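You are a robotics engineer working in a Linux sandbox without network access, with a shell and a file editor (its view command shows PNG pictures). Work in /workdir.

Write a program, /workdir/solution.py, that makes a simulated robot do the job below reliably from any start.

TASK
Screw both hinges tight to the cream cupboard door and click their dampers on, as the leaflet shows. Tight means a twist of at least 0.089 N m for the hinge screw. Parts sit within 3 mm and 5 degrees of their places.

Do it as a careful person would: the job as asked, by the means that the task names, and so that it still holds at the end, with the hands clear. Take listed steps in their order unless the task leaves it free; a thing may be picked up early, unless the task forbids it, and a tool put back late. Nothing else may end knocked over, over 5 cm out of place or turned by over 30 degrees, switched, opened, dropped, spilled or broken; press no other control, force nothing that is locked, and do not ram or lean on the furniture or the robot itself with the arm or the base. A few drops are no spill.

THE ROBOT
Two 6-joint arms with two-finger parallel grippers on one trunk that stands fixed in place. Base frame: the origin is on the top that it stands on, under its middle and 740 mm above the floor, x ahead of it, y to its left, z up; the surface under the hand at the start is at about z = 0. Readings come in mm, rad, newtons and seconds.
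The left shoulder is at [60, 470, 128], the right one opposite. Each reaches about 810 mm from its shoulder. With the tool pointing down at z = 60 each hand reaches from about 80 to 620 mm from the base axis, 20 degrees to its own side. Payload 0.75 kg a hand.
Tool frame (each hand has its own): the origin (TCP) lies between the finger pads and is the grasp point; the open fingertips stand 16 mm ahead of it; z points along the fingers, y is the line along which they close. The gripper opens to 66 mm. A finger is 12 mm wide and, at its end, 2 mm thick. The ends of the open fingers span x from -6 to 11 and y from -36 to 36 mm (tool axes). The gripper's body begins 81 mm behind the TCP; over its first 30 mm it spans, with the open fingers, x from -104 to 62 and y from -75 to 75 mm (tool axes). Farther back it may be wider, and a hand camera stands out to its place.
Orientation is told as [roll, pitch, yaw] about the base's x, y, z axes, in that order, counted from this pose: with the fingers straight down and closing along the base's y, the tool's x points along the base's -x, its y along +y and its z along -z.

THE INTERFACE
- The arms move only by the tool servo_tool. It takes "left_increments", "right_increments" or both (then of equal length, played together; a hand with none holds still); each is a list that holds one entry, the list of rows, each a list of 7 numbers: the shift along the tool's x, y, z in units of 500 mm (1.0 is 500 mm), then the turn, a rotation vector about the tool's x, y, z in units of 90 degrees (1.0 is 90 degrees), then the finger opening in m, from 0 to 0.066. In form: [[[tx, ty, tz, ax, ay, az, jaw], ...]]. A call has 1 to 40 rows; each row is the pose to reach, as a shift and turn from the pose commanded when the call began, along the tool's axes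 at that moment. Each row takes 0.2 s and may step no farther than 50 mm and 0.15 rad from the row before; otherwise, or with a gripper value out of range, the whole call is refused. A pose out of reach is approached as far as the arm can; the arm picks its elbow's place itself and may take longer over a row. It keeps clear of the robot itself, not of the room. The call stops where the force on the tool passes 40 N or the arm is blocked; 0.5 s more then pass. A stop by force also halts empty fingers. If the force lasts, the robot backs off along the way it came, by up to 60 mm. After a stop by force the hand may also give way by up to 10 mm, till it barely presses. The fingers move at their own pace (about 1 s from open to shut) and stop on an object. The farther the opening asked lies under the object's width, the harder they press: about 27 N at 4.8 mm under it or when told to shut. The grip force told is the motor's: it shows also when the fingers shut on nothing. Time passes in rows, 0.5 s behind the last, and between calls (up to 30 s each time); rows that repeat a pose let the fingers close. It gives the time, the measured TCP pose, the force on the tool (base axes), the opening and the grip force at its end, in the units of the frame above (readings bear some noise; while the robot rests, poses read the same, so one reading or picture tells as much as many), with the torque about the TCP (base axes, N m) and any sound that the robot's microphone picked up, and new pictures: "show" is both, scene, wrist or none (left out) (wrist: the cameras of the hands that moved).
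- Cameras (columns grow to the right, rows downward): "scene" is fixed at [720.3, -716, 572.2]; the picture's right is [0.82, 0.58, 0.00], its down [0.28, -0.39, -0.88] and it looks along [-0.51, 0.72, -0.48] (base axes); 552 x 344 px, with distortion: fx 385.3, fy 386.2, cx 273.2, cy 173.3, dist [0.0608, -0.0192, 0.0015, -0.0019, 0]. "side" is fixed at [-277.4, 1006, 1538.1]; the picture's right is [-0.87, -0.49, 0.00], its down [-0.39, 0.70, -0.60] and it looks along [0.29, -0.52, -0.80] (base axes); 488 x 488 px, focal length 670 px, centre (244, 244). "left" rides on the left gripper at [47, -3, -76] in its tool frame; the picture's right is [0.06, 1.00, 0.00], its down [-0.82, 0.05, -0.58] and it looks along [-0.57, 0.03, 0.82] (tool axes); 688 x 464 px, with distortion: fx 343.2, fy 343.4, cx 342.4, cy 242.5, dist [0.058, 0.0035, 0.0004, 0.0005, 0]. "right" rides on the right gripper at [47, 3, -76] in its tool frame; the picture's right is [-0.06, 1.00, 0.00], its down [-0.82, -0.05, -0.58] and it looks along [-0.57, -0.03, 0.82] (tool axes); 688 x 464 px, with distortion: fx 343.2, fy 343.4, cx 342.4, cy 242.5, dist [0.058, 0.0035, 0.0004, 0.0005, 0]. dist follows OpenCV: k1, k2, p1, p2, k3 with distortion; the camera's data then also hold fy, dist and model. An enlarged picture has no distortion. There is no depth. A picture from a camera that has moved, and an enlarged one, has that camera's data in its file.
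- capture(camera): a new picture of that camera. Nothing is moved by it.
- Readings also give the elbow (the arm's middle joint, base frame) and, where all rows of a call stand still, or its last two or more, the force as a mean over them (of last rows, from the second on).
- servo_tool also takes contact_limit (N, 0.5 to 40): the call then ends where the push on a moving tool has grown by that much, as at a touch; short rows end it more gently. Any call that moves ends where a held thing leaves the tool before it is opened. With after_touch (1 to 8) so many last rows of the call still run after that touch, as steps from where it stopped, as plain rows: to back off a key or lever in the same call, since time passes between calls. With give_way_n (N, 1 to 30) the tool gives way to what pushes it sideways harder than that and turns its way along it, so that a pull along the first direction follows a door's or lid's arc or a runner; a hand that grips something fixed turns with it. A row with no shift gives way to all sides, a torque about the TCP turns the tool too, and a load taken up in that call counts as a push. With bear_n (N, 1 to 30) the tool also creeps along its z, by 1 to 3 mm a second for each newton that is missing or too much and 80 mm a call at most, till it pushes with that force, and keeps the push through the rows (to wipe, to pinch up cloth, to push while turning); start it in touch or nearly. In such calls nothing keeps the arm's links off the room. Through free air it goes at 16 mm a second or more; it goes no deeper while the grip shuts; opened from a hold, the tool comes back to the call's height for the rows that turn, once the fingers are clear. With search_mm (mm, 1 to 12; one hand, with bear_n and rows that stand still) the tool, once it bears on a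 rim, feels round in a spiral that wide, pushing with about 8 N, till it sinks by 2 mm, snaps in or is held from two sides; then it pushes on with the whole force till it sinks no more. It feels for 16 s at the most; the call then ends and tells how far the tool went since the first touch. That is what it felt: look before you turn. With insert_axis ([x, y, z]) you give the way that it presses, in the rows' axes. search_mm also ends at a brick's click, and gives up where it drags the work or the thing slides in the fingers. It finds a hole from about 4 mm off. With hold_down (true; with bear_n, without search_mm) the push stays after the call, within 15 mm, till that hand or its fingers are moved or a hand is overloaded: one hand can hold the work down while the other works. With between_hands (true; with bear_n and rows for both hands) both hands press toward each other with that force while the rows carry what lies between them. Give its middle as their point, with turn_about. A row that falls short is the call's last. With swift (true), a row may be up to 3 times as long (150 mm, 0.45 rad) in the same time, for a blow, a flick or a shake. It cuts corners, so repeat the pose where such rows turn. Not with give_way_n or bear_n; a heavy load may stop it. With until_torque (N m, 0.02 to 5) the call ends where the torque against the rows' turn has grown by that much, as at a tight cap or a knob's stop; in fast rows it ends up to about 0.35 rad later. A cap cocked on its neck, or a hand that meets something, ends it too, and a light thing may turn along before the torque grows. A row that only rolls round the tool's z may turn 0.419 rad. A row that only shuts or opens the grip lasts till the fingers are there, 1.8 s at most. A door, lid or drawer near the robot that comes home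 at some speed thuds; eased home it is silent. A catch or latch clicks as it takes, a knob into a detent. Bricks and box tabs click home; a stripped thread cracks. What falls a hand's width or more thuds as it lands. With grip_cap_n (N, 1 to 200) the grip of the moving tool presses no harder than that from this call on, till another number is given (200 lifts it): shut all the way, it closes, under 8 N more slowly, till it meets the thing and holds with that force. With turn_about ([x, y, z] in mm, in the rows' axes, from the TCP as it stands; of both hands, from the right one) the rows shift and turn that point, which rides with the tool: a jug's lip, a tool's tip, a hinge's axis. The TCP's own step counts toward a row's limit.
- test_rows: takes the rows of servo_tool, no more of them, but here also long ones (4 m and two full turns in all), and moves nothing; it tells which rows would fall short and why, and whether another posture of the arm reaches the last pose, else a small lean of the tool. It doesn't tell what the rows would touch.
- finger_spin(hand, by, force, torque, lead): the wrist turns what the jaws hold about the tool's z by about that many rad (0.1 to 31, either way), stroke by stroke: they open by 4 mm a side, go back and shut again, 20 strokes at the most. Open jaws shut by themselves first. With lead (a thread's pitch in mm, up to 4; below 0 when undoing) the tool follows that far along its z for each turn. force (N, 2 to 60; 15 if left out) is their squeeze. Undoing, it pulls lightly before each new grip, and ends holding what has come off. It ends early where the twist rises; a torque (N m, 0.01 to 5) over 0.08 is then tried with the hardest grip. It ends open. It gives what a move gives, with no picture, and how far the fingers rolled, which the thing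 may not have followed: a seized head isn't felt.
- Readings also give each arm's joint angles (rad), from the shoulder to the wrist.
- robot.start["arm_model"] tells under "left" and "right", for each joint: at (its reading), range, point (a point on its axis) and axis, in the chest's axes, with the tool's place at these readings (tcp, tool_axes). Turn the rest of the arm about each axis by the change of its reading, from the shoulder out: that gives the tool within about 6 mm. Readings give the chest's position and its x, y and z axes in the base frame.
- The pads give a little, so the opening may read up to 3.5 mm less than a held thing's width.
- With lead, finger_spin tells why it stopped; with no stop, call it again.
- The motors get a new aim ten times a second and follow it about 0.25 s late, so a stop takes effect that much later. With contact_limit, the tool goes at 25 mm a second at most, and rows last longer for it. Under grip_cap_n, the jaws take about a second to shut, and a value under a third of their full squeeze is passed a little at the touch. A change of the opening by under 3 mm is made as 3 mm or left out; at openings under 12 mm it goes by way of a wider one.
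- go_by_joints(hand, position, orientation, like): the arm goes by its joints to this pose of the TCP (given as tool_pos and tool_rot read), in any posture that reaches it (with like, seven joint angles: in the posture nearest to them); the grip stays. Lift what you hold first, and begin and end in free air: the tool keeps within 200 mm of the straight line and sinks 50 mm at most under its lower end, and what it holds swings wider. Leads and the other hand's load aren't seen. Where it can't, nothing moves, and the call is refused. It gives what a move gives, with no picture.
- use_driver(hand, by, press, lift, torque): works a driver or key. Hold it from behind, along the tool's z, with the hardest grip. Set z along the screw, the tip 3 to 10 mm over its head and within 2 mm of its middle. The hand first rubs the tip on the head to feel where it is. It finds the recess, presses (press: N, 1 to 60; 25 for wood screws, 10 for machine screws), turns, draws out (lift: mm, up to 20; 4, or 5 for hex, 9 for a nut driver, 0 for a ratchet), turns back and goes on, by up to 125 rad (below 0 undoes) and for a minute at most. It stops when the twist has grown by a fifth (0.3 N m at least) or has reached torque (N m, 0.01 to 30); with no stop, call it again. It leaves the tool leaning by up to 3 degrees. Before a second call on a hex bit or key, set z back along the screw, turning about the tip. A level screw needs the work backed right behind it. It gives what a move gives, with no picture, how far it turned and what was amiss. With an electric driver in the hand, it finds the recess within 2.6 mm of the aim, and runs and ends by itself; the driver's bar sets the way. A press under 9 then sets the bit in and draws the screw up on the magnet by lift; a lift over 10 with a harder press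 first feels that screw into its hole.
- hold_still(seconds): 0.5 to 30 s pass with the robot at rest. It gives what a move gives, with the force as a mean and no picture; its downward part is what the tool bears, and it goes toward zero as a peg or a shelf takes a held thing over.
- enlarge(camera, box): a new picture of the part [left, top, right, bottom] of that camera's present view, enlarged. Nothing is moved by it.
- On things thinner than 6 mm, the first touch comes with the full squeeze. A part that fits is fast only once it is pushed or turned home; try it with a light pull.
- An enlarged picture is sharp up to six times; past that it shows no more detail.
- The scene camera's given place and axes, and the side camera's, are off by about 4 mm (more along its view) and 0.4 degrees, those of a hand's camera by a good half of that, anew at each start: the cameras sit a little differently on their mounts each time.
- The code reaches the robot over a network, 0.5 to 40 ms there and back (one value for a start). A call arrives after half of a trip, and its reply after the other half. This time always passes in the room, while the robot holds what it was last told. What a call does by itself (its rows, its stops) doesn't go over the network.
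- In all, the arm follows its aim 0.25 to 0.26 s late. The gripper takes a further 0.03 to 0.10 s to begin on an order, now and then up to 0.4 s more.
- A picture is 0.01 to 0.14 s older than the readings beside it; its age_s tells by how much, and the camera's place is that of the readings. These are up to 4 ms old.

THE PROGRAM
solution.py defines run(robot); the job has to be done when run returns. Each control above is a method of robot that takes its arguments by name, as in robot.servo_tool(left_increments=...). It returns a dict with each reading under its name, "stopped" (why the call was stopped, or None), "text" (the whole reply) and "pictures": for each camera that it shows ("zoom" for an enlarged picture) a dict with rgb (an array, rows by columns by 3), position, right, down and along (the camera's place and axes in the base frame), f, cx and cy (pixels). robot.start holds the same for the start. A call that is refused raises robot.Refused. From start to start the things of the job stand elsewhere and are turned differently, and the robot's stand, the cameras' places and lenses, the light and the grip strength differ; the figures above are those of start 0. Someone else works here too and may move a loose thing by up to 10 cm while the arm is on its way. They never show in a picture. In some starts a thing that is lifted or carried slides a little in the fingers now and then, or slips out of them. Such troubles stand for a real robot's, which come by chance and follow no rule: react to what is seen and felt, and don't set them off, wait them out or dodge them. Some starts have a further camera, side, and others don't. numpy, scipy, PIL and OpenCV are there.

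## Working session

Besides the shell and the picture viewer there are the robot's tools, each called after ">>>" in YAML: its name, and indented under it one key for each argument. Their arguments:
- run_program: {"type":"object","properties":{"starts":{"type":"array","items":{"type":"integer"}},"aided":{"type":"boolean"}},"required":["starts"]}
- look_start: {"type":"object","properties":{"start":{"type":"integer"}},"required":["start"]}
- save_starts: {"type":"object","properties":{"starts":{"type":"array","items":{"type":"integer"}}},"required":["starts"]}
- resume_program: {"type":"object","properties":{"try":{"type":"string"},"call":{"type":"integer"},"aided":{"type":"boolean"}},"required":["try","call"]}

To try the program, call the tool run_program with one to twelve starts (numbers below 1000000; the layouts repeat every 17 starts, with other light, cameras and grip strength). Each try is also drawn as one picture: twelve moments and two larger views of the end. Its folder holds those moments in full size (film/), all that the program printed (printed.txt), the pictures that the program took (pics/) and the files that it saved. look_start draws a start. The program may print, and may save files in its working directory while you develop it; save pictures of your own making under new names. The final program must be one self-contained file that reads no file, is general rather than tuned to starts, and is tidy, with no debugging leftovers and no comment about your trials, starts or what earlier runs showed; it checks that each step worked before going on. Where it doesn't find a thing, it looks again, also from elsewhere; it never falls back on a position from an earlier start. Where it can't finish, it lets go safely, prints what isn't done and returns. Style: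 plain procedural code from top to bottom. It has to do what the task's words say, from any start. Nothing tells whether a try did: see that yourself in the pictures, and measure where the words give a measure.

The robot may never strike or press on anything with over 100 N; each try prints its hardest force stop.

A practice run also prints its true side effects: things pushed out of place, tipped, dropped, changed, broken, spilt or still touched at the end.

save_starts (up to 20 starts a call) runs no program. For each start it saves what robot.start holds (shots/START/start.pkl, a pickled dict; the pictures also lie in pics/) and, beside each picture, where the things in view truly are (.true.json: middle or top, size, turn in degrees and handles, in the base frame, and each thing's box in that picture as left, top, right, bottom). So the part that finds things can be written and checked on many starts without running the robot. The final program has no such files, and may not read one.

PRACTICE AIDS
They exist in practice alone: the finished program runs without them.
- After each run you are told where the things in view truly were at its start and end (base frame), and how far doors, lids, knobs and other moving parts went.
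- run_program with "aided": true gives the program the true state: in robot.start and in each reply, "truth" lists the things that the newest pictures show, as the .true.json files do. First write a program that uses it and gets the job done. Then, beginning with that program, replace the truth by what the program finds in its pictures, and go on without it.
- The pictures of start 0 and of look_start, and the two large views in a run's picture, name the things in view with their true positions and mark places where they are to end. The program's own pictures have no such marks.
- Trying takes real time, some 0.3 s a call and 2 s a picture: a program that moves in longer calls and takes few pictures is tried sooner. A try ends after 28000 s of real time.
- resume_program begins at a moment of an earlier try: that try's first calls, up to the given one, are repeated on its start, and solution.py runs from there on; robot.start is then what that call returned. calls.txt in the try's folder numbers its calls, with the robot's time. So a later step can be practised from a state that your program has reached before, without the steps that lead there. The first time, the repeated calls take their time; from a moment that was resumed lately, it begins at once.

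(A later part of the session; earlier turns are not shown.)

View /workdir/v/a.png

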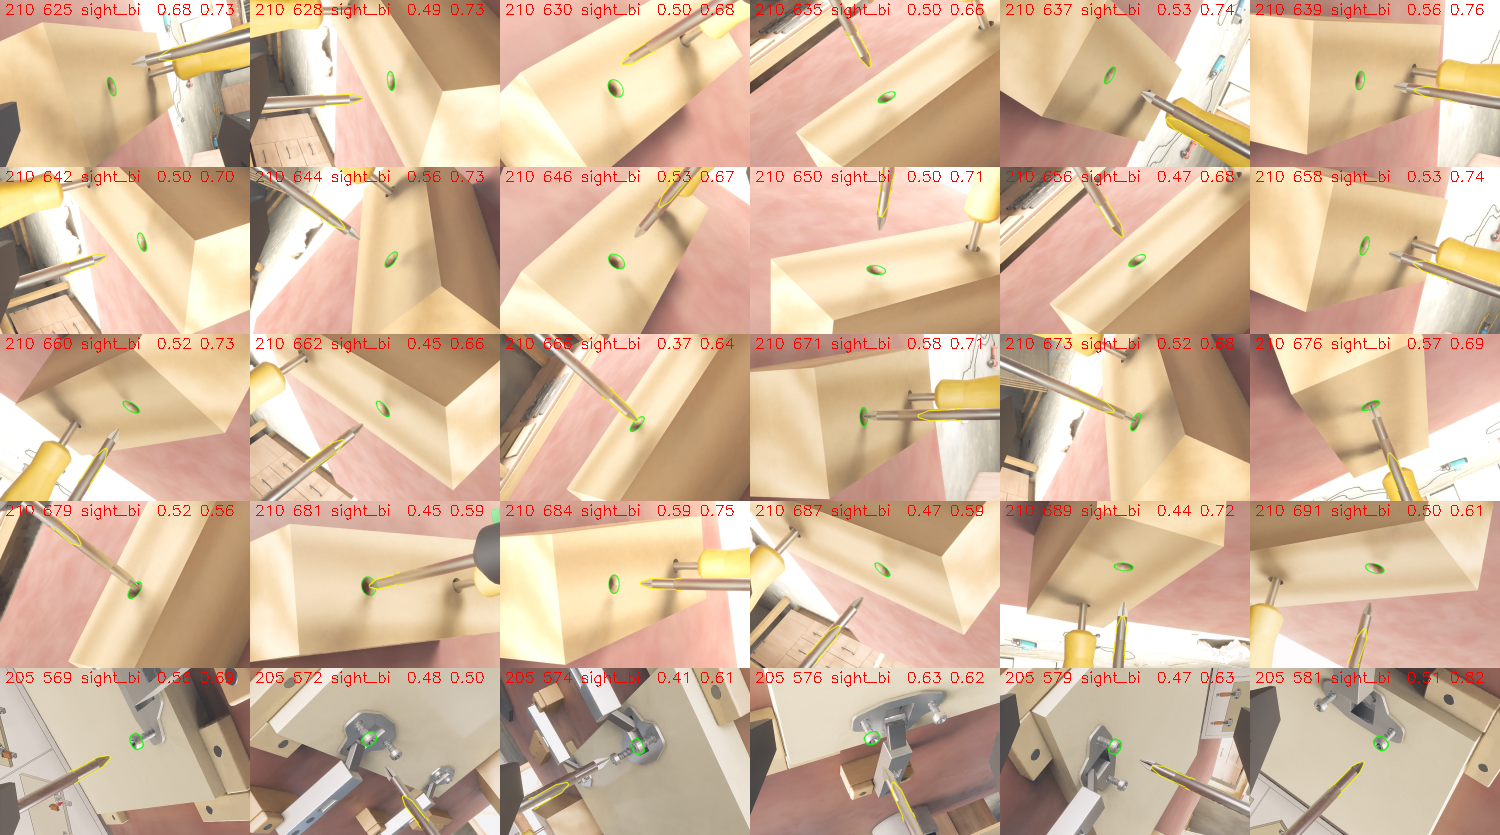

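```bash
cd /workdir && ls && wc -l src/*.py && cat src/i_driver.py
```

```text
H.pkl
H2.pkl
an.py
an2.py
an3.py
build.sh
cards.py
dev.py
ed.py
fits.pkl
gb.pkl
head.py
lib.py
lib0.py
lib1.py
lst.py
m.py
m_full.py
mont.py
pics
plot.py
runs
shots
show.py
solution.py
src
src_old1
src_old2
src_old3
src_old4
src_old5
start0
t.py
t2.py
tr.sh
v
vis1.py
viz.py
  178 src/a_geometry.py
  179 src/b_motion.py
  250 src/c_door.py
  278 src/d_parts.py
  190 src/e_room.py
  234 src/f_survey.py
  124 src/g_find.py
  371 src/h_handle.py
  199 src/i_driver.py
   64 src/z_run.py
 2067 total
# ---------------------------------------------------------------- the electric driver

DRIVER = kind_of_part(
    name='driver', boxes=[(-21, 21, -21, 21, -34, 76), (-30, 30, -14, 14, -58, -34), (-3, 3, -3, 3, -144, -58)],
    size=220, rests=[pose([0, 0, 21], about_y(np.pi / 2))], width=41.7, opening=66, weight=3.3, nose=DRIVER_TIP, turns=np.arange(-20, 21) * 0.08, lead_in=7, accuracy=0.7)
DRIVER_GRIP = pose(rotation=attitude(0, -np.pi / 2))
SEATED = 9.8        # how far a screw goes in from where it stands


def find_handle(robot, arm, frame):
    """The pose of the standing driver near a frame, as the camera under the level hand sees it, or None."""
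    frames = [frame @ pose([ahead, 0, 0]) for ahead in (0, -6, 6)]
    return match(green_only(look(robot, arm)), handle_model, frames, 14, 1.2, [4, 4, 0.5, 0.003, 0.003, 0.05])


def bend_wrist(robot, job, arm, bent):
    """Parks the arm with its wrist bent down (1) or up (-1)."""
    return park(robot, job, arm) and (arm['bent'] == bent or swing(robot, arm, [PARKED[bent]]))


def take_driver(robot, job, arm):
    """Comes down over the standing driver with the hand level, grips its handle and draws it out of the tool block."""
    if not (park(robot, job, arm['other']) and bend_wrist(robot, job, arm, 1) and locate_driver(robot, job)
            and bend_wrist(robot, job, arm, -1)):
        return False
    turns = [job['driver'] @ pose(rotation=about_z(angle)) for angle in (0, 0.15, -0.15, 0.3, -0.3)]
    frame = next((turned for turned in turns if all(within_range(joints_for(arm, shifted(turned @ DRIVER_GRIP, UP * height)), 0.08)
                                                    for height in (0, 60, 120))), turns[0])
    above = shifted(frame @ DRIVER_GRIP, UP * 95)
    if not travel(robot, job, arm, joints_for(arm, above)):
        return False
    seen = find_handle(robot, arm, job['driver']) if slide(robot, arm, shifted(above, -UP * 40), 8) else None
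    if seen is not None:
        job['driver'], frame = (pose([*seen[:2, 3], STANDING], other[:3, :3]) for other in (job['driver'], frame))
        if all(slide(robot, arm, shifted(frame @ DRIVER_GRIP, UP * height), 8) for height in (50, 0)):
            set_jaw(robot, arm, 0)
    arm['load'], arm['held'], arm['weight'] = DRIVER, inverse(DRIVER_GRIP), DRIVER['weight']
    if holding(arm):
        job['home'] = frame
        rise(robot, arm, 100, 6)
    if not holding(arm):
        let_go(robot, arm, above[2, 3] - tool_now(arm)[2, 3])
        return False
    map_tool_block(job, BLOCK_TOP + 2)
    return True


def sight_bit(robot, arm, model, landmark, radius):
    """The other hand's line of sight to the bit's tip, measured against a landmark: two points in the tool's frame, or None."""
    watcher, frame = arm['other'], load_now(arm)
    picture = zoom(robot, watcher, (landmark[:3, 3] + apply(frame, DRIVER_TIP)) / 2, 50)
    if not register(picture, watcher, model, landmark, radius, 0.4):
        return None
    tips = [frame @ pose(rotation=about_y(pitch)) @ pose(DRIVER_TIP) for pitch in np.arange(-4, 5) * 0.075]
    quality, bit = best_fit(picture, bit_model, tips, 18, 0.45, [2, 2, 2, 0.04, 0.04, 0.04], np.eye(3), False)
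    return apply(inverse(tool_now(arm)), [picture['pose'][:3, 3], bit[:3, 3]]) if quality > 0.55 else None


def crossing(line, other, least_angle):
    """Where two lines, each given by two points, meet; None if they miss each other or run too much alike."""
    ways = np.array([direction(line[1] - line[0]), direction(other[1] - other[0])])
    lengths = np.linalg.lstsq(ways.T * [1, -1], other[1] - line[1], rcond=None)[0]
    ends = np.array([line[1], other[1]]) + lengths[:, None] * ways
    return ends.mean(0) if norm(ends[0] - ends[1]) < 1.6 and norm(np.cross(*ways)) > least_angle else None


def locate_bit(robot, job, arm, model, landmark, radius):
    """Has the other hand look at the bit and a landmark from two sides, and corrects how the driver sits in the fingers."""
    watcher, target, sights, lines = arm['other'], landmark[:3, 3] + UP * 4, [], []
    set_calibration(watcher, watcher['fit'])
    posts = watch_posts(job, watcher, target, (170, 330), (0.7, 1.2))
    if len(posts) < 20:
        posts += watch_posts(job, watcher, target, (330, 560), (0.7, 1.25))
    for least_angle in np.linspace(0.62, 0.35, 7):
        if not posts:
            break
        others = np.array(sights or [sight for _, sight in posts])
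        q, sight = min(posts, key=lambda post: 0.01 * effort(watcher, post[0]) + 0.3 * abs(post[1][2])
                       - norm(np.cross(others, post[1]), axis=1).mean())
        posts = [post for post in posts if norm(post[1] - sight) > 0.1]
        set_calibration(watcher, watcher['fit'])
        line = sight_bit(robot, arm, model, landmark, radius) if travel(robot, job, watcher, q) else None
        if line is None:
            continue
        for tip in (crossing(line, earlier, least_angle) for earlier in lines):
            if tip is not None:
                arm['held'] = aligned(tip, -tip, arm['held']) @ pose(-DRIVER_TIP)
                return True
        sights, lines = sights + [sight], lines + [line]
    return False


def aim_bit(robot, job, arm, place, model, landmark, radius):
    """Holds the driver a little over a place and measures its bit there. False if it can't get there or the bit doesn't show."""
    over = shifted(place, UP * 20)
    for _ in range(3):
        if not (holding(arm) and travel(robot, job, arm, joints_for(arm, over @ inverse(arm['held'])))):
            return False
        before = nose_miss(arm, over) - tool_now(arm)[:3, 3]
        if not locate_bit(robot, job, arm, model, landmark, radius):
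            return False
        if norm(nose_miss(arm, over) - tool_now(arm)[:3, 3] - before) < 8:
            break
    return True


def feed(robot, arm, place):
    """Follows the screw straight down with an even push, which sets the driver going. True when its clutch clicks."""
    arm['heard'], force = '', 8.0
    tool, point = place @ inverse(arm['held']), apply(arm['held'], DRIVER_TIP)
    for _ in range(24):
        height = nose_miss(arm, place)[2]
        q = joints_for(arm, shifted(tool, UP * (height - 2)))
        way = np.sign(joints_for(arm, shifted(tool, UP * (height - 12))) - q)
        moved = play(robot, arm, [q + lag(arm, q, way) + strain(arm, q, -UP * force, point)] * 5)
        miss = nose_miss(arm, place)
        force += 2 * (height - miss[2] < 0.4)
        if 'click' in arm['heard'] or not moved or norm(miss[:2]) > 3.5 or miss[2] < -SEATED - 7 or force > 16:
            break
    return 'click' in arm['heard']


def draw_out(robot, arm, place):
    """Turns the driver back a little, as the twist that is left jams its bit, and lifts it off the screw."""
    for _ in range(3):
        relax(robot, arm)
        slide(robot, arm, swivelled(load_now(arm), DRIVER_TIP, about_z(0.05)) @ inverse(arm['held']))
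        height = nose_miss(arm, place)[2]
        rise(robot, arm, 12, 4)
        if nose_miss(arm, place)[2] > height + 6:
            break
    rise(robot, arm, 22 - nose_miss(arm, place)[2], 6)


def drive_screw(robot, job, arm, slot):
    """Drives the screw that stands at a slot. True if it goes down all the way and the clutch clicks."""
    for attempt in range(3):
        cost, place = best_place(job, arm, DRIVER, inverse(arm['held']), pose(apply(slot, UP * HEAD_HEIGHT) - DRIVER_TIP))
        if not (cost < np.inf and park(robot, job, arm['other'])
                and aim_bit(robot, job, arm, place, head_model, slot, 12 if attempt else 6)):
            continue
        plunge = line_up(robot, arm, place, 3)
        clicked = bool(plunge) and play(robot, arm, plunge) and feed(robot, arm, place)
        depth = -nose_miss(arm, place)[2]
        draw_out(robot, arm, place)
        if clicked and (attempt or depth > SEATED):
            return True
    return False


def return_driver(robot, job, arm):
    """Stands the driver in the tool block again. True if it is seen to stand there, free of the hand."""
    home = job['home']
    hole = pose([*home[:2, 3], BLOCK_TOP])
    over = pose(apply(hole, -DRIVER_TIP), home[:3, :3])
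    for _ in range(8):
        plunge = park(robot, job, arm['other']) and aim_bit(robot, job, arm, over, block_hole_model, hole, 8) and line_up(robot, arm, over, 8)
        if not plunge:
            continue
        if play(robot, arm, plunge) and nose_miss(arm, over)[2] < -4:
            slide(robot, arm, shifted(home, -UP * 2) @ inverse(arm['held']), 4)
            if nose_miss(arm, over)[2] < -45:
                break
        relax(robot, arm)
        rise(robot, arm, 20 - nose_miss(arm, over)[2], 5)
    else:
        return False
    let_go(robot, arm, 55)
    standing = find_handle(robot, arm, home)
    rise(robot, arm, 50, 8)
    map_tool_block(job, 230)
    bend_wrist(robot, job, arm, 1)
    return standing is not None


def put_aside(robot, job, arm):
    """Lays the driver on a free spot of the bench."""
    grip = inverse(arm['held'])
    if holding(arm) and bend_wrist(robot, job, arm, 1):
        spot = relay_way(job, DRIVER, load_now(arm), [(0, arm, grip)], None)[3]
        if spot is None or not travel(robot, job, arm, joints_for(arm, shifted(spot, UP * 25) @ grip)):
            return
        slide(robot, arm, shifted(spot, -UP * 3) @ grip, 6)
        job['tall'] = np.maximum(job['tall'], 60 * footprint(apply(spot, DRIVER['hull']), 6))
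        update_heights(job)
    let_go(robot, arm)


def drive_screws(robot, job, slots):
    """Fetches the driver, drives the screws that stand at these slots and puts it back. Gives the slots that aren't done."""
    arm = job['arms']['right']
    if not any(take_driver(robot, job, arm) for _ in range(4)):
        return slots
    left = [slot for slot in slots if not drive_screw(robot, job, arm, slot)]
    if return_driver(robot, job, arm):
        job['home'] = None
    elif arm['load']:
        put_aside(robot, job, arm)
    return left
```

```bash
cd /workdir && cat src/d_parts.py
```

```text
# ---------------------------------------------------------------- the shapes of the parts

HINGE_ARM_TOP = 16.0
SOCKET = -49.7
DAMPER_TOP = 17.1
SCREW_LENGTH = 15.0
HEAD_HEIGHT = 4.0
BLOCK_TOP = 70.0
DRIVER_TIP = np.array([0, 0, -144.0])       # from where its handle is gripped
STANDING = 150.0        # the height of that point while the driver stands in the tool block


def flat_edges(parts):
    points, normals = (np.vstack(column) for column in zip(*parts))
    return points, normals, np.cross(normals, UP)


def hinge_edges():
    """The edges of a hinge's upper faces. Its origin is on the flange over the cup; its arm runs along -x."""
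    half = [(19.4, 11.7), (14, 28.5), (12.5, 31), (10, 32), (1.5, 32), (-1, 30.7), (-2.2, 28.3), (-5.8, 19),
            (-15.6, 14.2), (-17.3, 12.5)]
    flange = outline([(x, -y) for x, y in half[::-1]] + half, 0, 3.0)
    pocket = outline(rectangle(-13.2, 12.2, -9.5, 9.5), 0, 3.0)
    parts = [(points[points[:, 0] > limit], normals[points[:, 0] > limit])
             for (points, normals), limit in ((flange, -17), (pocket, -6))]
    parts += [outline(rectangle(-88.3, -20.3, -8.4, 8.4), HINGE_ARM_TOP, 3.0),
              outline(rectangle(SOCKET - 7.2, SOCKET + 7.2, -4.5, 4.5), HINGE_ARM_TOP, 3.0)]
    parts += [ring(place, 3.05, 14) for place in SCREW_PLACES]
    parts += [ring([x, 0, HINGE_ARM_TOP], 3.4, 14) for x in (-66, -81)]
    return flat_edges(parts)


HINGE_EDGES = hinge_edges()


def hinge_model(eye):
    """The edges of the hinge that its own arm does not hide from an eye in its frame."""
    points = HINGE_EDGES[0]
    seen = np.ones(len(points), bool)
    for height in (2.0, 9.0, HINGE_ARM_TOP):
        passing = points + (eye - points) * (height / max(eye[2], 30.0))
        seen &= (points[:, 2] > 1) | (passing[:, 0] > -17) | (abs(passing[:, 1]) > 9.5)
    return [column[seen] for column in HINGE_EDGES]


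def silhouette(solids, eye, spacing):
    """The outline, as an eye sees it, of convex solids that are each given by their corner points."""
    view = (solids[0].mean(0) - eye) / norm(solids[0].mean(0) - eye)
    right = np.cross(view, np.eye(3)[abs(view).argmin()])
    axes = np.array([right, np.cross(view, right)]) / norm(right)

    def flat(points):
        return ((points - eye) @ axes.T / ((points - eye) @ view)[:, None] * 1000).astype(np.float32)

    hulls = [solid[cv2.convexHull(flat(solid), returnPoints=False).ravel()] for solid in solids]
    edges = []
    for hull in hulls:
        sides = np.roll(hull, -1, 0) - hull
        ends = np.cumsum(norm(sides, axis=1))
        marks = np.arange(spacing / 2, ends[-1], spacing)
        side = np.searchsorted(ends, marks)
        tangents = sides[side] / norm(sides[side], axis=1)[:, None]
        points = hull[side] + sides[side] - tangents * (ends[side] - marks)[:, None]
        others = [flat(other) for other in hulls if other is not hull]
        clear = [all(cv2.pointPolygonTest(other, tuple(p.tolist()), True) < -1 for other in others) for p in flat(points)]
        edges.append(np.c_[points, np.cross(tangents, view), tangents][clear])
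    return np.hsplit(np.vstack(edges), 3)


def turned_solid(profile):
    return np.vstack([ring([0, 0, z], radius, 16)[0] for z, radius in profile])


def box_solid(x, y, z0, z1, rounding=0.0):
    """The corner points of a box with rounded edges that stands round the z axis."""
    ball = grid(*[[-1, 0, 1]] * 3)
    ball = ball[norm(ball, axis=1) > 0]
    corners = grid([rounding - x, x - rounding], [rounding - y, y - rounding], [z0 + rounding, z1 - rounding])
    return (corners[:, None] + rounding * ball / norm(ball, axis=1)[:, None]).reshape(-1, 3)


HEAD_SOLID = turned_solid([(0, 4.5), (2.7, 4.5), (3.6, 4.0), (HEAD_HEIGHT, 3.2)])
SCREW_SOLIDS = [HEAD_SOLID, turned_solid([(0, 2.35), (1.5 - SCREW_LENGTH, 2.35), (-SCREW_LENGTH, 1.65)])]
DAMPER_SOLIDS = [box_solid(21, 11.4, 7, DAMPER_TOP, 1.6), box_solid(18, 11.4, 0, 9, 0.3),
                 turned_solid([(19, 4), (33, 4), (34, 3)]) @ about_y(np.pi / 2).T + [0, 0, 12.3]]
BIT_SOLIDS = [turned_solid([(0, 0.9), (6.5, 2.9), (23.5, 2.9)]), turned_solid([(23.5, 3.4), (60, 3.4)])]
HANDLE_SOLID = box_solid(21, 21, -34, 76, 6)


def screw_model(eye):
    """A screw's outline. Its origin is under its head, and its tip points along -z."""
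    return silhouette(SCREW_SOLIDS, eye, 0.7)


def started_model(eye):
    """What shows of a screw that stands in its hole."""
    edges = screw_model(eye)
    return [column[edges[0][:, 2] > -8] for column in edges]


def shank_model(eye):
    """What shows of a screw below the fingers that hold it."""
    edges = screw_model(eye)
    return [column[edges[0][:, 2] < -3] for column in edges]


def screw_hole_model(eye):
    """The rim of a screw's hole in the flange of a hinge."""
    return flat_edges([ring([0, 0, 0], 3.2, 36)])


def block_hole_model(eye):
    """The rim of the driver's hole in the tool block."""
    return flat_edges([ring([0, 0, 0], 5.7, 40)])


def head_model(eye):
    return silhouette([HEAD_SOLID], eye, 0.5)


def damper_model(eye):
    """A damper's outline. Its origin is under the middle of its body, and its plunger points along x."""
    return silhouette(DAMPER_SOLIDS, eye, 1.5)


def handle_model(eye):
    """The outline of the electric driver's handle, about the point where it is gripped; z runs up its shaft."""
    edges = silhouette([HANDLE_SOLID], eye, 2.5)
    return [column[edges[0][:, 2] > -26] for column in edges]


def bit_model(eye):
    edges = silhouette(BIT_SOLIDS, eye, 0.7)
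    return [column[edges[0][:, 2] < 26] for column in edges]


# ---------------------------------------------------------------- fitting shapes to pictures


def contrast(picture, sigma):
    """The picture's colours on a scale where equal ratios are equal steps, with hue stressed, and its roughness if it has one."""
    red, green, blue = np.log(blurred(picture['rgb'], sigma) + 12).transpose(2, 0, 1)
    colours = np.dstack([green, 2.5 * (red - green), 1.5 * (green - blue)])
    return np.dstack([0.25 * colours, blurred(picture['rough'], sigma)]) if 'rough' in picture else colours


def roughened(picture, place):
    """Adds a map of what is not smooth in the picture. A thread at this place shows whole in it, whatever it mirrors."""
    scale, image = picture['f'] / norm(place - picture['pose'][:3, 3]), contrast(picture, 1.0)
    slopes = sum(cv2.Sobel(image, cv2.CV_32F, *order, scale=0.125) ** 2 for order in ((1, 0), (0, 1)))
    slope = blurred(np.sqrt(slopes @ [1, 0.3, 0.3]), 0.08 * scale)
    rough = slope ** 4 / (slope ** 4 + max(3 * np.median(slope), 0.1 / scale) ** 4)
    brush = cv2.getStructuringElement(cv2.MORPH_ELLIPSE, (int(0.7 * scale) | 1,) * 2)
    return dict(picture, rough=cv2.erode(cv2.morphologyEx(rough, cv2.MORPH_CLOSE, brush), brush))


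def green_only(picture):
    """The picture with all that is green in white, and all else in black."""
    red, green, blue = np.log(blurred(picture['rgb'], 0.8) + 8).transpose(2, 0, 1)
    greenness = np.clip(np.minimum(green - red - 0.12, 2 * (green - blue) + 0.05) / 0.25, 0, 1)
    return dict(picture, rgb=np.dstack([40 * np.exp(1.5 * greenness)] * 3))


def edge_pixels(picture, model, frame):
    """The model's edge points in its own frame, their pixels and their normals in the picture."""
    local, normals, tangents = model(apply(inverse(frame), picture['pose'][:3, 3]))
    return (local, *edge_normals(picture, apply(frame, local), normals @ frame[:3, :3].T, tangents @ frame[:3, :3].T))


def fit_edges(picture, model, frame, spread, reaches, axes):
    """Moves a frame till its model's edges lie on those in the picture.

    spread tells how far the frame may be off along and about the given axes; reaches are in mm.
    Returns the frame and the share of the edges in view that were found.
    """
    image, change, share = contrast(picture, 1.0), np.zeros(6), 0.0

    def moved(values):
        return nudged(frame, ((values * spread).reshape(2, 3) @ axes.T).ravel())

    for reach in reaches:
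        local, pixels, across = edge_pixels(picture, model, moved(change))
        scale = picture['f'] / np.mean((apply(moved(change), local) - picture['pose'][:3, 3]) @ picture['pose'][:3, 2])
        span = max(reach * scale, 2.0)
        offsets = np.linspace(-span, span, int(4 * span) + 1)
        line = pixels[:, None] + offsets[:, None] * across[:, None]
        step = norm(sample(image, line + 1.2 * across[:, None]) - sample(image, line - 1.2 * across[:, None]), axis=-1)
        offset, strength = peaks(np.minimum(step, 0.15 + 0.3 * step) * (1 - 0.5 * (offsets / span) ** 2), offsets)
        visible = sample(picture['free'], line[:, [0, -1]]).min(1) > 0.9
        good = visible & (strength > 0.04) & (abs(offset) < 0.9 * span)
        if good.sum() < 12:
            return frame, 0.0
        seen = pixels + offset[:, None] * across

        def errors(values):
            return ((project(picture, apply(moved(values), local[good])) - seen[good]) * across[good]).sum(1) / scale

        def cost(values):
            miss = errors(values) / (reach / 4)
            return np.r_[np.sign(miss) * np.sqrt(np.log1p(miss ** 2)), values]

        change = least_squares(cost, change, max_nfev=10).x
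        share = np.sum(abs(errors(change)) < 0.6 * span / scale) / visible.sum()
    return moved(change), share


def edge_maps(picture, shrink):
    """How clear an edge the shrunk picture has at each pixel, for eight directions of its normal."""
    image = cv2.resize(contrast(picture, max(0.6, 0.6 * shrink)), None, fx=1 / shrink, fy=1 / shrink, interpolation=cv2.INTER_AREA)
    free = cv2.resize(picture['free'].astype(np.float32), image.shape[1::-1], interpolation=cv2.INTER_AREA)
    dx, dy = (cv2.Sobel(image, cv2.CV_32F, *order, scale=0.125) for order in ((1, 0), (0, 1)))
    slopes = np.array([norm(dx * np.cos(a) + dy * np.sin(a), axis=-1) for a in np.arange(8) * np.pi / 8])
    clear = np.maximum(slopes - 1.5 * np.roll(slopes, 4, 0), 0)
    return clear / (clear + 0.03) * free


def search(picture, model, frames, radius, step, lying):
    """Slides each frame's model about the picture by up to radius mm. Gives (score, frame) pairs, the best first.

    A frame that is lying keeps its height; any other keeps its distance from the camera.
    """
    eye, along = picture['pose'][:3, 3], picture['pose'][:3, 2]
    middle = model(apply(inverse(frames[0]), eye))[0].mean(0)
    scale = picture['f'] / max((apply(frames[0], middle) - eye) @ along, 30)
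    shrink = max(1.0, step * scale)
    half = int(radius * scale / shrink) + 1
    maps = np.pad(edge_maps(picture, shrink), ((0, 0), (half, half), (half, half)))
    size, results = 2 * half + 1, []
    for frame in frames:
        local, pixels, across = edge_pixels(picture, model, frame)
        ways = np.round(np.arctan2(across[:, 1], across[:, 0]) * 8 / np.pi).astype(int) % 8
        total = np.zeros((size, size), np.float32)
        for (x, y), way in zip(np.round((pixels + 0.5) / shrink - 0.5).astype(int), ways):
            if 0 <= y <= maps.shape[1] - size and 0 <= x <= maps.shape[2] - size:
                total += maps[way, y:y + size, x:x + size]
        offset = (np.array(np.unravel_index(total.argmax(), total.shape))[::-1] - half) * shrink
        centre = apply(frame, middle)
        pixel = project(picture, centre) + offset
        found = on_plane(picture, pixel, centre[2]) if lying else eye + rays(picture, pixel) * ((centre - eye) @ along)
        in_view = max(sample(picture['free'], pixels + offset).sum(), 0.6 * len(local))
        results.append((total.max() / in_view, shifted(frame, found[0] - centre)))
    return sorted(results, key=lambda result: -result[0])


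def best_fit(picture, model, frames, radius, step, spread, axes, lying):
    """How well the model fits the picture near one of the frames at best, and its pose there."""
    fits = []
    for _, frame in search(picture, model, frames, radius, step, lying)[:3]:
        frame, share = fit_edges(picture, model, frame, np.array(spread), step * np.array([3.0, 1.6, 0.9, 0.6]), axes)
        fits.append((share * search(picture, model, [frame], 0, step, lying)[0][0], frame))
    return max(fits, key=lambda fit: fit[0])


def match(picture, model, frames, radius, step, spread, axes=np.eye(3), lying=False):
    """The pose near one of the frames at which the model shows in the picture, or None. step is its grain, in mm."""
    if picture is None:
        return None
    quality, frame = best_fit(picture, model, frames, radius, step, spread, axes, lying)
    return frame if quality > 0.36 else None


def register(picture, arm, model, frame, radius, step):
    """Shifts the arm's calibration and its picture till a thing that is known to be at this pose shows there."""
    found = match(picture, model, [frame], radius, step, [1, 1, 1, 0, 0, 0])
    if found is not None:
        sight, error = direction((frame - picture['pose'])[:3, 3]), (found - frame)[:3, 3]
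        arm['base'] = shifted(arm['base'], sight * (error @ sight) - error)
        picture['pose'] = camera_now(arm)
    return found is not None


def placed_by_two_views(first, frame, second, again, length):
    """The pose of a rod that shows at a frame in one picture, moved along the lines of sight till it lines up in another too."""
    eye, other_eye = first['pose'][:3, 3], second['pose'][:3, 3]
    across = np.cross(again[:3, 2], again[:3, 3] - other_eye)
    start, end = (eye + sight * (across @ (other_eye - eye)) / (across @ sight)
                  for sight in apply(frame, [[0, 0, 0], [0, 0, length]]) - eye)
    return aligned(start, (end - start) / length, frame)
```

```bash
cd /workdir && cat src/a_geometry.py src/b_motion.py
```

```text
"""Fits two cup hinges to the cupboard door, screws them tight and clicks their dampers on.

Lengths are in mm and angles in rad. Poses are 4 x 4 matrices in the work frame: its origin
lies on the table under the middle of the door, x points away from the robot and z up.
"""
import itertools

import cv2
import numpy as np
from scipy import ndimage
from scipy.optimize import least_squares
from scipy.spatial.distance import cdist
from scipy.spatial.transform import Rotation

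# ---------------------------------------------------------------- geometry

UP = np.array([0.0, 0.0, 1.0])
DOWN = np.diag([-1.0, 1.0, -1.0])
inverse = np.linalg.inv
norm = np.linalg.norm


def turn(vector):
    return cv2.Rodrigues(np.array(vector, float))[0]


def turn_vector(rotation):
    return Rotation.from_matrix(rotation).as_rotvec()


def about_y(angle):
    c, s = np.cos(angle), np.sin(angle)
    return np.array([[c, 0, s], [0, 1, 0], [-s, 0, c]])


def about_z(angle):
    c, s = np.cos(angle), np.sin(angle)
    return np.array([[c, -s, 0], [s, c, 0], [0, 0, 1]])


def pose(position=(0, 0, 0), rotation=np.eye(3)):
    matrix = np.eye(4)
    matrix[:3, :3] = rotation
    matrix[:3, 3] = position
    return matrix


def apply(frame, points):
    return np.asarray(points, float) @ frame[:3, :3].T + frame[:3, 3]


def shifted(frame, shift):
    return pose(frame[:3, 3] + shift, frame[:3, :3])


def nudged(frame, change):
    """The frame moved by a shift and turned by a rotation vector about its own origin."""
    return pose(frame[:3, 3] + change[:3], turn(change[3:]) @ frame[:3, :3])


def gap(goal, frame):
    """The change that nudges the frame onto the goal."""
    return np.r_[goal[:3, 3] - frame[:3, 3], turn_vector(goal[:3, :3] @ frame[:3, :3].T)]


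def direction(vector):
    return vector / norm(vector)


def aligned(origin, axis, like):
    """The pose at an origin whose z runs along an axis, and whose y is nearest to that of another pose."""
    z = direction(axis)
    x = direction(np.cross(like[:3, 1], z))
    return pose(origin, np.column_stack([x, np.cross(z, x), z]))


def swivelled(frame, pivot, rotation):
    """The frame turned about one of its points and its own axes."""
    return frame @ pose(pivot, rotation) @ pose(-np.array(pivot))


def wrap(angle):
    return (angle + np.pi) % (2 * np.pi) - np.pi


def heading(vector):
    return np.arctan2(vector[1], vector[0])


def level(angle):
    return np.array([np.cos(angle), np.sin(angle), 0.0])


def attitude(yaw, pitch=0.0, roll=0.0):
    """A tool rotation. At a positive pitch the fingers point back, toward the hand camera's side."""
    return about_z(yaw) @ about_y(pitch) @ turn([roll, 0, 0]) @ DOWN


def grid(xs, ys, zs):
    return np.stack(np.meshgrid(xs, ys, zs, indexing='ij'), -1).reshape(-1, 3).astype(float)


# ---------------------------------------------------------------- the arms' kinematics

SHOULDER = {'left': np.array([60.0, 470.0, 128.0]), 'right': np.array([60.0, -470.0, 128.0])}
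UPPER_ARM = np.array([59.5, 0.0, 300.0])
FOREARM = 300.0
HAND = 199.8
LOWEST = np.array([-3.05, -1.81, 0.42, -3.05, -1.83, -3.05])
HIGHEST = np.array([3.05, 1.22, 3.1, 3.05, 2.19, 3.05])
MOUNT = {'left': pose([47, -2.8, -75.7], turn([-0.48984, -0.4622, 1.4595])),
         'right': pose([47, 2.8, -75.7], turn([-0.46875, -0.4986, 1.5743]))}


def chain(side, q):
    """Elbow, wrist, tool pose and joint axes in the base frame, as the motors read them."""
    waist = about_z(q[0])
    forearm = waist @ about_y(q[1] + q[2])
    rolled = forearm @ about_z(q[3])
    hand = rolled @ about_y(q[4]) @ about_z(q[5])
    elbow = SHOULDER[side] + waist @ about_y(q[1]) @ UPPER_ARM
    wrist = elbow + FOREARM * forearm[:, 2]
    axes = np.array([UP, waist[:, 1], waist[:, 1], forearm[:, 2], rolled[:, 1], hand[:, 2]])
    return elbow, wrist, pose(wrist + HAND * hand[:, 2], hand), axes


def forward(side, q):
    return chain(side, q)[2]


def backward(side, tool, bent=1):
    """The elbow-up joint angles for a tool pose, with the wrist bent down (1) or up (-1).

    Beyond reach the arm comes out straight.
    """
    reach = tool[:3, 3] - HAND * tool[:3, 2] - SHOULDER[side]
    upper, span = norm(UPPER_ARM), norm(reach)
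    kink = np.arctan2(UPPER_ARM[0], UPPER_ARM[2])
    bend = np.arccos(np.clip((span ** 2 - upper ** 2 - FOREARM ** 2) / (2 * upper * FOREARM), -1, 1))
    lift = np.arctan2(norm(reach[:2]), reach[2]) - np.arctan2(FOREARM * np.sin(bend), upper + FOREARM * np.cos(bend))
    rest = (about_z(heading(reach)) @ about_y(lift + bend)).T @ tool[:3, :3]
    return np.array([heading(reach), lift - kink, bend + kink, heading(bent * rest[:, 2]),
                     bent * np.arccos(np.clip(rest[2, 2], -1, 1)), np.arctan2(bent * rest[2, 1], -bent * rest[2, 0])])


def loads(side, q):
    """The torque of the arm's own weight on each joint, roughly, in N m."""
    elbow, wrist, tool, axes = chain(side, q)
    masses = np.array([1.0, 0.9, 0.8])
    centres = np.array([(SHOULDER[side] + elbow) / 2, (elbow + wrist) / 2, apply(tool, [-10, 0, 80 - HAND])])
    pivots = np.array([SHOULDER[side], SHOULDER[side], elbow, wrist, wrist, wrist])
    carried = np.array([[1, 1, 1], [1, 1, 1], [0, 1, 1], [0, 0, 1], [0, 0, 1], [0, 0, 1]]) * masses
    levers = carried @ centres - carried.sum(1)[:, None] * pivots
    return 9.81e-3 * (axes[:, 1] * levers[:, 0] - axes[:, 0] * levers[:, 1])


def tool_at(arm, q):
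    """Where the tool truly is when the motors read q."""
    return arm['base'] @ forward(arm['side'], q + arm['offset'])


def joints_for(arm, tool):
    """What the motors read when the tool truly is at this pose."""
    return backward(arm['side'], inverse(arm['base']) @ tool, arm['bent']) - arm['offset']


def within_range(q, margin=0.05):
    return bool(np.all(q > LOWEST + margin) and np.all(q < HIGHEST - margin) and abs(q[4]) > 0.2 + margin)


def tool_now(arm):
    return tool_at(arm, arm['q'])


def camera_now(arm):
    return tool_now(arm) @ arm['mount']


# ---------------------------------------------------------------- moving an arm

SAG = np.array([0, -1.2, -9.5, 0, 0, 0]) * 1e-3
SAG_PER_LOAD = np.array([0, -2.6, 0, -17, -8, 0]) * 1e-3
FRICTION = np.array([4.5, 4.1, 7.0, 1.5, 1.0, 4.0]) * 1e-3
FRICTION_PER_LOAD = np.array([0, 1.13, 0, 0, 0, 0]) * 1e-3
COMPLIANCE = np.array([13.2, 3.0, 4.0, 13.6, 6.5, 80.0]) * 1e-3      # rad for each N m
STEP = np.array([1.6, 1.6, 2.5, 0.4, 0.4, 2.5]) * 1e-3      # the least that a joint can be moved by
DRIFT_LIMIT = np.array([8, 8, 6, 0.05, 0.05, 0.05])


def new_arms(reply):
    arms = {side: dict(side=side, base=np.eye(4), offset=np.zeros(6), mount=MOUNT[side], fit=np.zeros(18), views=[], creams=[],
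                       drag=np.zeros((2, 6)), jaw=66.0, load=None, weight=0.0, heard='', failures=[]) for side in SHOULDER}
    arms['left']['other'], arms['right']['other'] = arms['right'], arms['left']
    take_readings(arms['left'], reply)
    for arm in arms.values():
        lose_aim(arm)
    return arms


def take_readings(mover, reply):
    """Notes what both arms read, as the one that rests sags a little too."""
    mover['heard'] += str(reply.get('heard', ''))
    for arm in (mover, mover['other']):
        side = arm['side']
        rotation = Rotation.from_euler('xyz', reply[side + '_tool_rot']).as_matrix() @ DOWN
        arm['bent'] = 1 if reply[side + '_joint angles'][5] >= 0 else -1
        arm['q'] = backward(side, pose(reply[side + '_tool_pos'], rotation), arm['bent'])
        arm['width'] = float(reply[side + '_grip_width'])
        arm['reply'] = reply


def lag(arm, q, way):
    """How far the aim has to lead each joint that moves this way (-1, 0 or 1) against sag and friction."""
    weight = loads(arm['side'], q)
    learned = (arm['drag'][0] * (1 - way) + arm['drag'][1] * (1 + way)) / 2
    return (SAG + SAG_PER_LOAD * weight + (FRICTION + FRICTION_PER_LOAD * abs(weight)) * way + learned
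            + strain(arm, q, UP * arm['weight']))


def strain(arm, q, force, point=(0, 0, 0)):
    """How far the aim has to lead the joints for a point of the tool to push with this force."""
    elbow, wrist, tool, axes = chain(arm['side'], q)
    levers = apply(tool, point) - np.array([SHOULDER[arm['side']]] * 2 + [elbow] + [wrist] * 3)
    return COMPLIANCE * (axes * np.cross(levers / 1000, force)).sum(1)


def synchronise(robot, arm):
    """Gives the motors a known aim again after a call that changed it. For free air only."""
    aim = arm['q'] + lag(arm, arm['q'], np.zeros(6))
    tool = forward(arm['side'], aim)
    angles = Rotation.from_matrix(tool[:3, :3] @ DOWN).as_euler('xyz')
    try:
        reply = robot.go_by_joints(hand=arm['side'], position=tool[:3, 3].tolist(), orientation=angles.tolist(),
                                   like=list(arm['reply'][arm['side'] + '_joint angles']))
    except robot.Refused:
        return
    take_readings(arm, reply)
    arm['aim'], arm['synced'] = aim, not reply['stopped']


def lose_aim(arm):
    arm['aim'], arm['synced'] = arm['q'] + lag(arm, arm['q'], np.zeros(6)), False


def play(robot, arm, aims):
    """Sends the motors through these aims, one a row. False if the arm was stopped on its way."""
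    side, steps, last = arm['side'], [], arm['aim']
    for aim in aims:
        change = gap(forward(side, aim), forward(side, last))
        count = int(max(norm(change[:3]) / 42, norm(change[3:]) / 0.13, abs(aim - last).max() / 0.13)) + 1
        steps += [last + (aim - last) * (i + 1) / count for i in range(count)]
        last = aim
    while steps:
        origin, rows = inverse(forward(side, arm['aim'])), []
        while steps and len(rows) < 40 and (not rows or norm(rows[-1][3:6]) < 1.6):
            arm['aim'] = steps.pop(0)
            row = origin @ forward(side, arm['aim'])
            rows.append(np.r_[row[:3, 3] / 500, turn_vector(row[:3, :3]) / (np.pi / 2), arm['jaw'] / 1000].tolist())
        reply = robot.servo_tool(**{side + '_increments': [rows]})
        take_readings(arm, reply)
        if reply['stopped'] or any('out of reach' in key for key in reply):
            lose_aim(arm)
            if norm(arm['other']['aim'] - arm['other']['q'] - lag(arm['other'], arm['other']['q'], np.zeros(6))) > 0.04:
                lose_aim(arm['other'])
            return False
    return True


def leads(arm, start, path):
    """The aims that take the joints from start through a list of readings, ahead by their lag."""
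    aims, way, last = [], np.zeros(6), start
    for i, q in enumerate(path):
        ahead = path[min(i + 1, len(path) - 1)] - last
        moving = abs(ahead) > STEP
        way, last = np.where(moving, np.sign(ahead), way), np.where(moving, q, last)
        aims.append(q + lag(arm, q, way))
    return aims


def eased(count):
    """Fractions of a way that starts briskly and ends gently."""
    t = np.arange(1, count + 1) / count
    return 1 - (1 - t) ** 2 * (1 + t)


def swing(robot, arm, stops):
    """Turns the joints evenly through a list of readings, and learns their lag at its end anew."""
    path, last = [], arm['q']
    for q in stops:
        change = q - last
        length = norm(gap(forward(arm['side'], q), forward(arm['side'], last))[:3])
        path += [last + change * t for t in eased(int(max(abs(change).max() / 0.1, length / 32)) + 2)]
        last = q
    if not play(robot, arm, leads(arm, arm['q'], path)):
        return False
    miss = np.clip(last - arm['q'], -0.008, 0.008) * (abs(change) > 0.04)
    arm['drag'] += miss * np.array([np.where(change < 0, 0.4, 0.15), np.where(change > 0, 0.4, 0.15)])
    return True


def slide(robot, arm, goal, speed=12.0):
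    """Moves the tool along a straight line, by about speed mm a row."""
    here = tool_now(arm)
    change = gap(goal, here)
    count = int(max(norm(change[:3]), norm(change[3:]) * 200) / speed) + 2
    path = [joints_for(arm, nudged(here, change * t)) for t in eased(count)]
    return all(within_range(q, 0.0) for q in path) and play(robot, arm, leads(arm, arm['q'], path))


def rise(robot, arm, height, speed=12.0):
    return slide(robot, arm, shifted(tool_now(arm), UP * height), speed)


def stroke(arm, end, depth):
    """The aims that rise, swing a little aside and come straight down to a pose, and those that go on by a depth."""
    aside, height = np.cross(UP, level(arm['q'][0])), tool_now(arm)[2, 3] - end[2, 3]
    way = [(up, off) for up, off in ((3, 0), (10, 0), (16, 3)) if up > height]
    way += [(20, 7), (20, 3.5), (18, 0), (13.5, 0), (9, 0), (4.5, 0), (0, 0)]
    beyond = [(-down, 0) for down in np.linspace(0, depth, int(depth / 2.5) + 2)[1:]]
    path = [joints_for(arm, shifted(end, UP * up + aside * off)) for up, off in way + beyond]
    aims = leads(arm, arm['q'], path) if all(within_range(q, 0.0) for q in path) else []
    return aims[:len(way)], aims[len(way):]


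def hover(robot, arm, goal, point, tolerance, depth):
    """Comes down on the goal again and again till a point of the tool is right over its place.

    The joints stick and slip on short ways, but end alike after like strokes.
    Gives the aims that go on down by the depth, or None if the arm can't get there.
    """
    correction, hub = np.zeros(6), pose(point)
    for attempt, gain in enumerate((0.8, 0.6, 0.4, 0.3, 0.3, 0.3, 0.3, 0.3)):
        approach, plunge = stroke(arm, nudged(goal @ hub, correction) @ inverse(hub), depth)
        if not approach or not play(robot, arm, approach):
            return None
        miss = gap(goal @ hub, tool_now(arm) @ hub)
        if norm(miss[:2]) < tolerance * (1 + 0.15 * attempt) and abs(miss[2]) < tolerance + 1:
            break
        correction = np.clip(correction + miss * gain, -DRIFT_LIMIT, DRIFT_LIMIT)
    return plunge


def relax(robot, arm):
    """Stops pressing, and stays in place."""
    return play(robot, arm, [arm['q'] + lag(arm, arm['q'], np.zeros(6))] * 2)


def set_jaw(robot, arm, width):
    """Opens or shuts the fingers and waits till they rest."""
    arm['jaw'] = float(width)
    for _ in range(4):
        before = arm['width']
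        play(robot, arm, [arm['aim']] * 3)
        if abs(arm['width'] - width) < 1.0 or abs(arm['width'] - before) < 0.4:
            break
```

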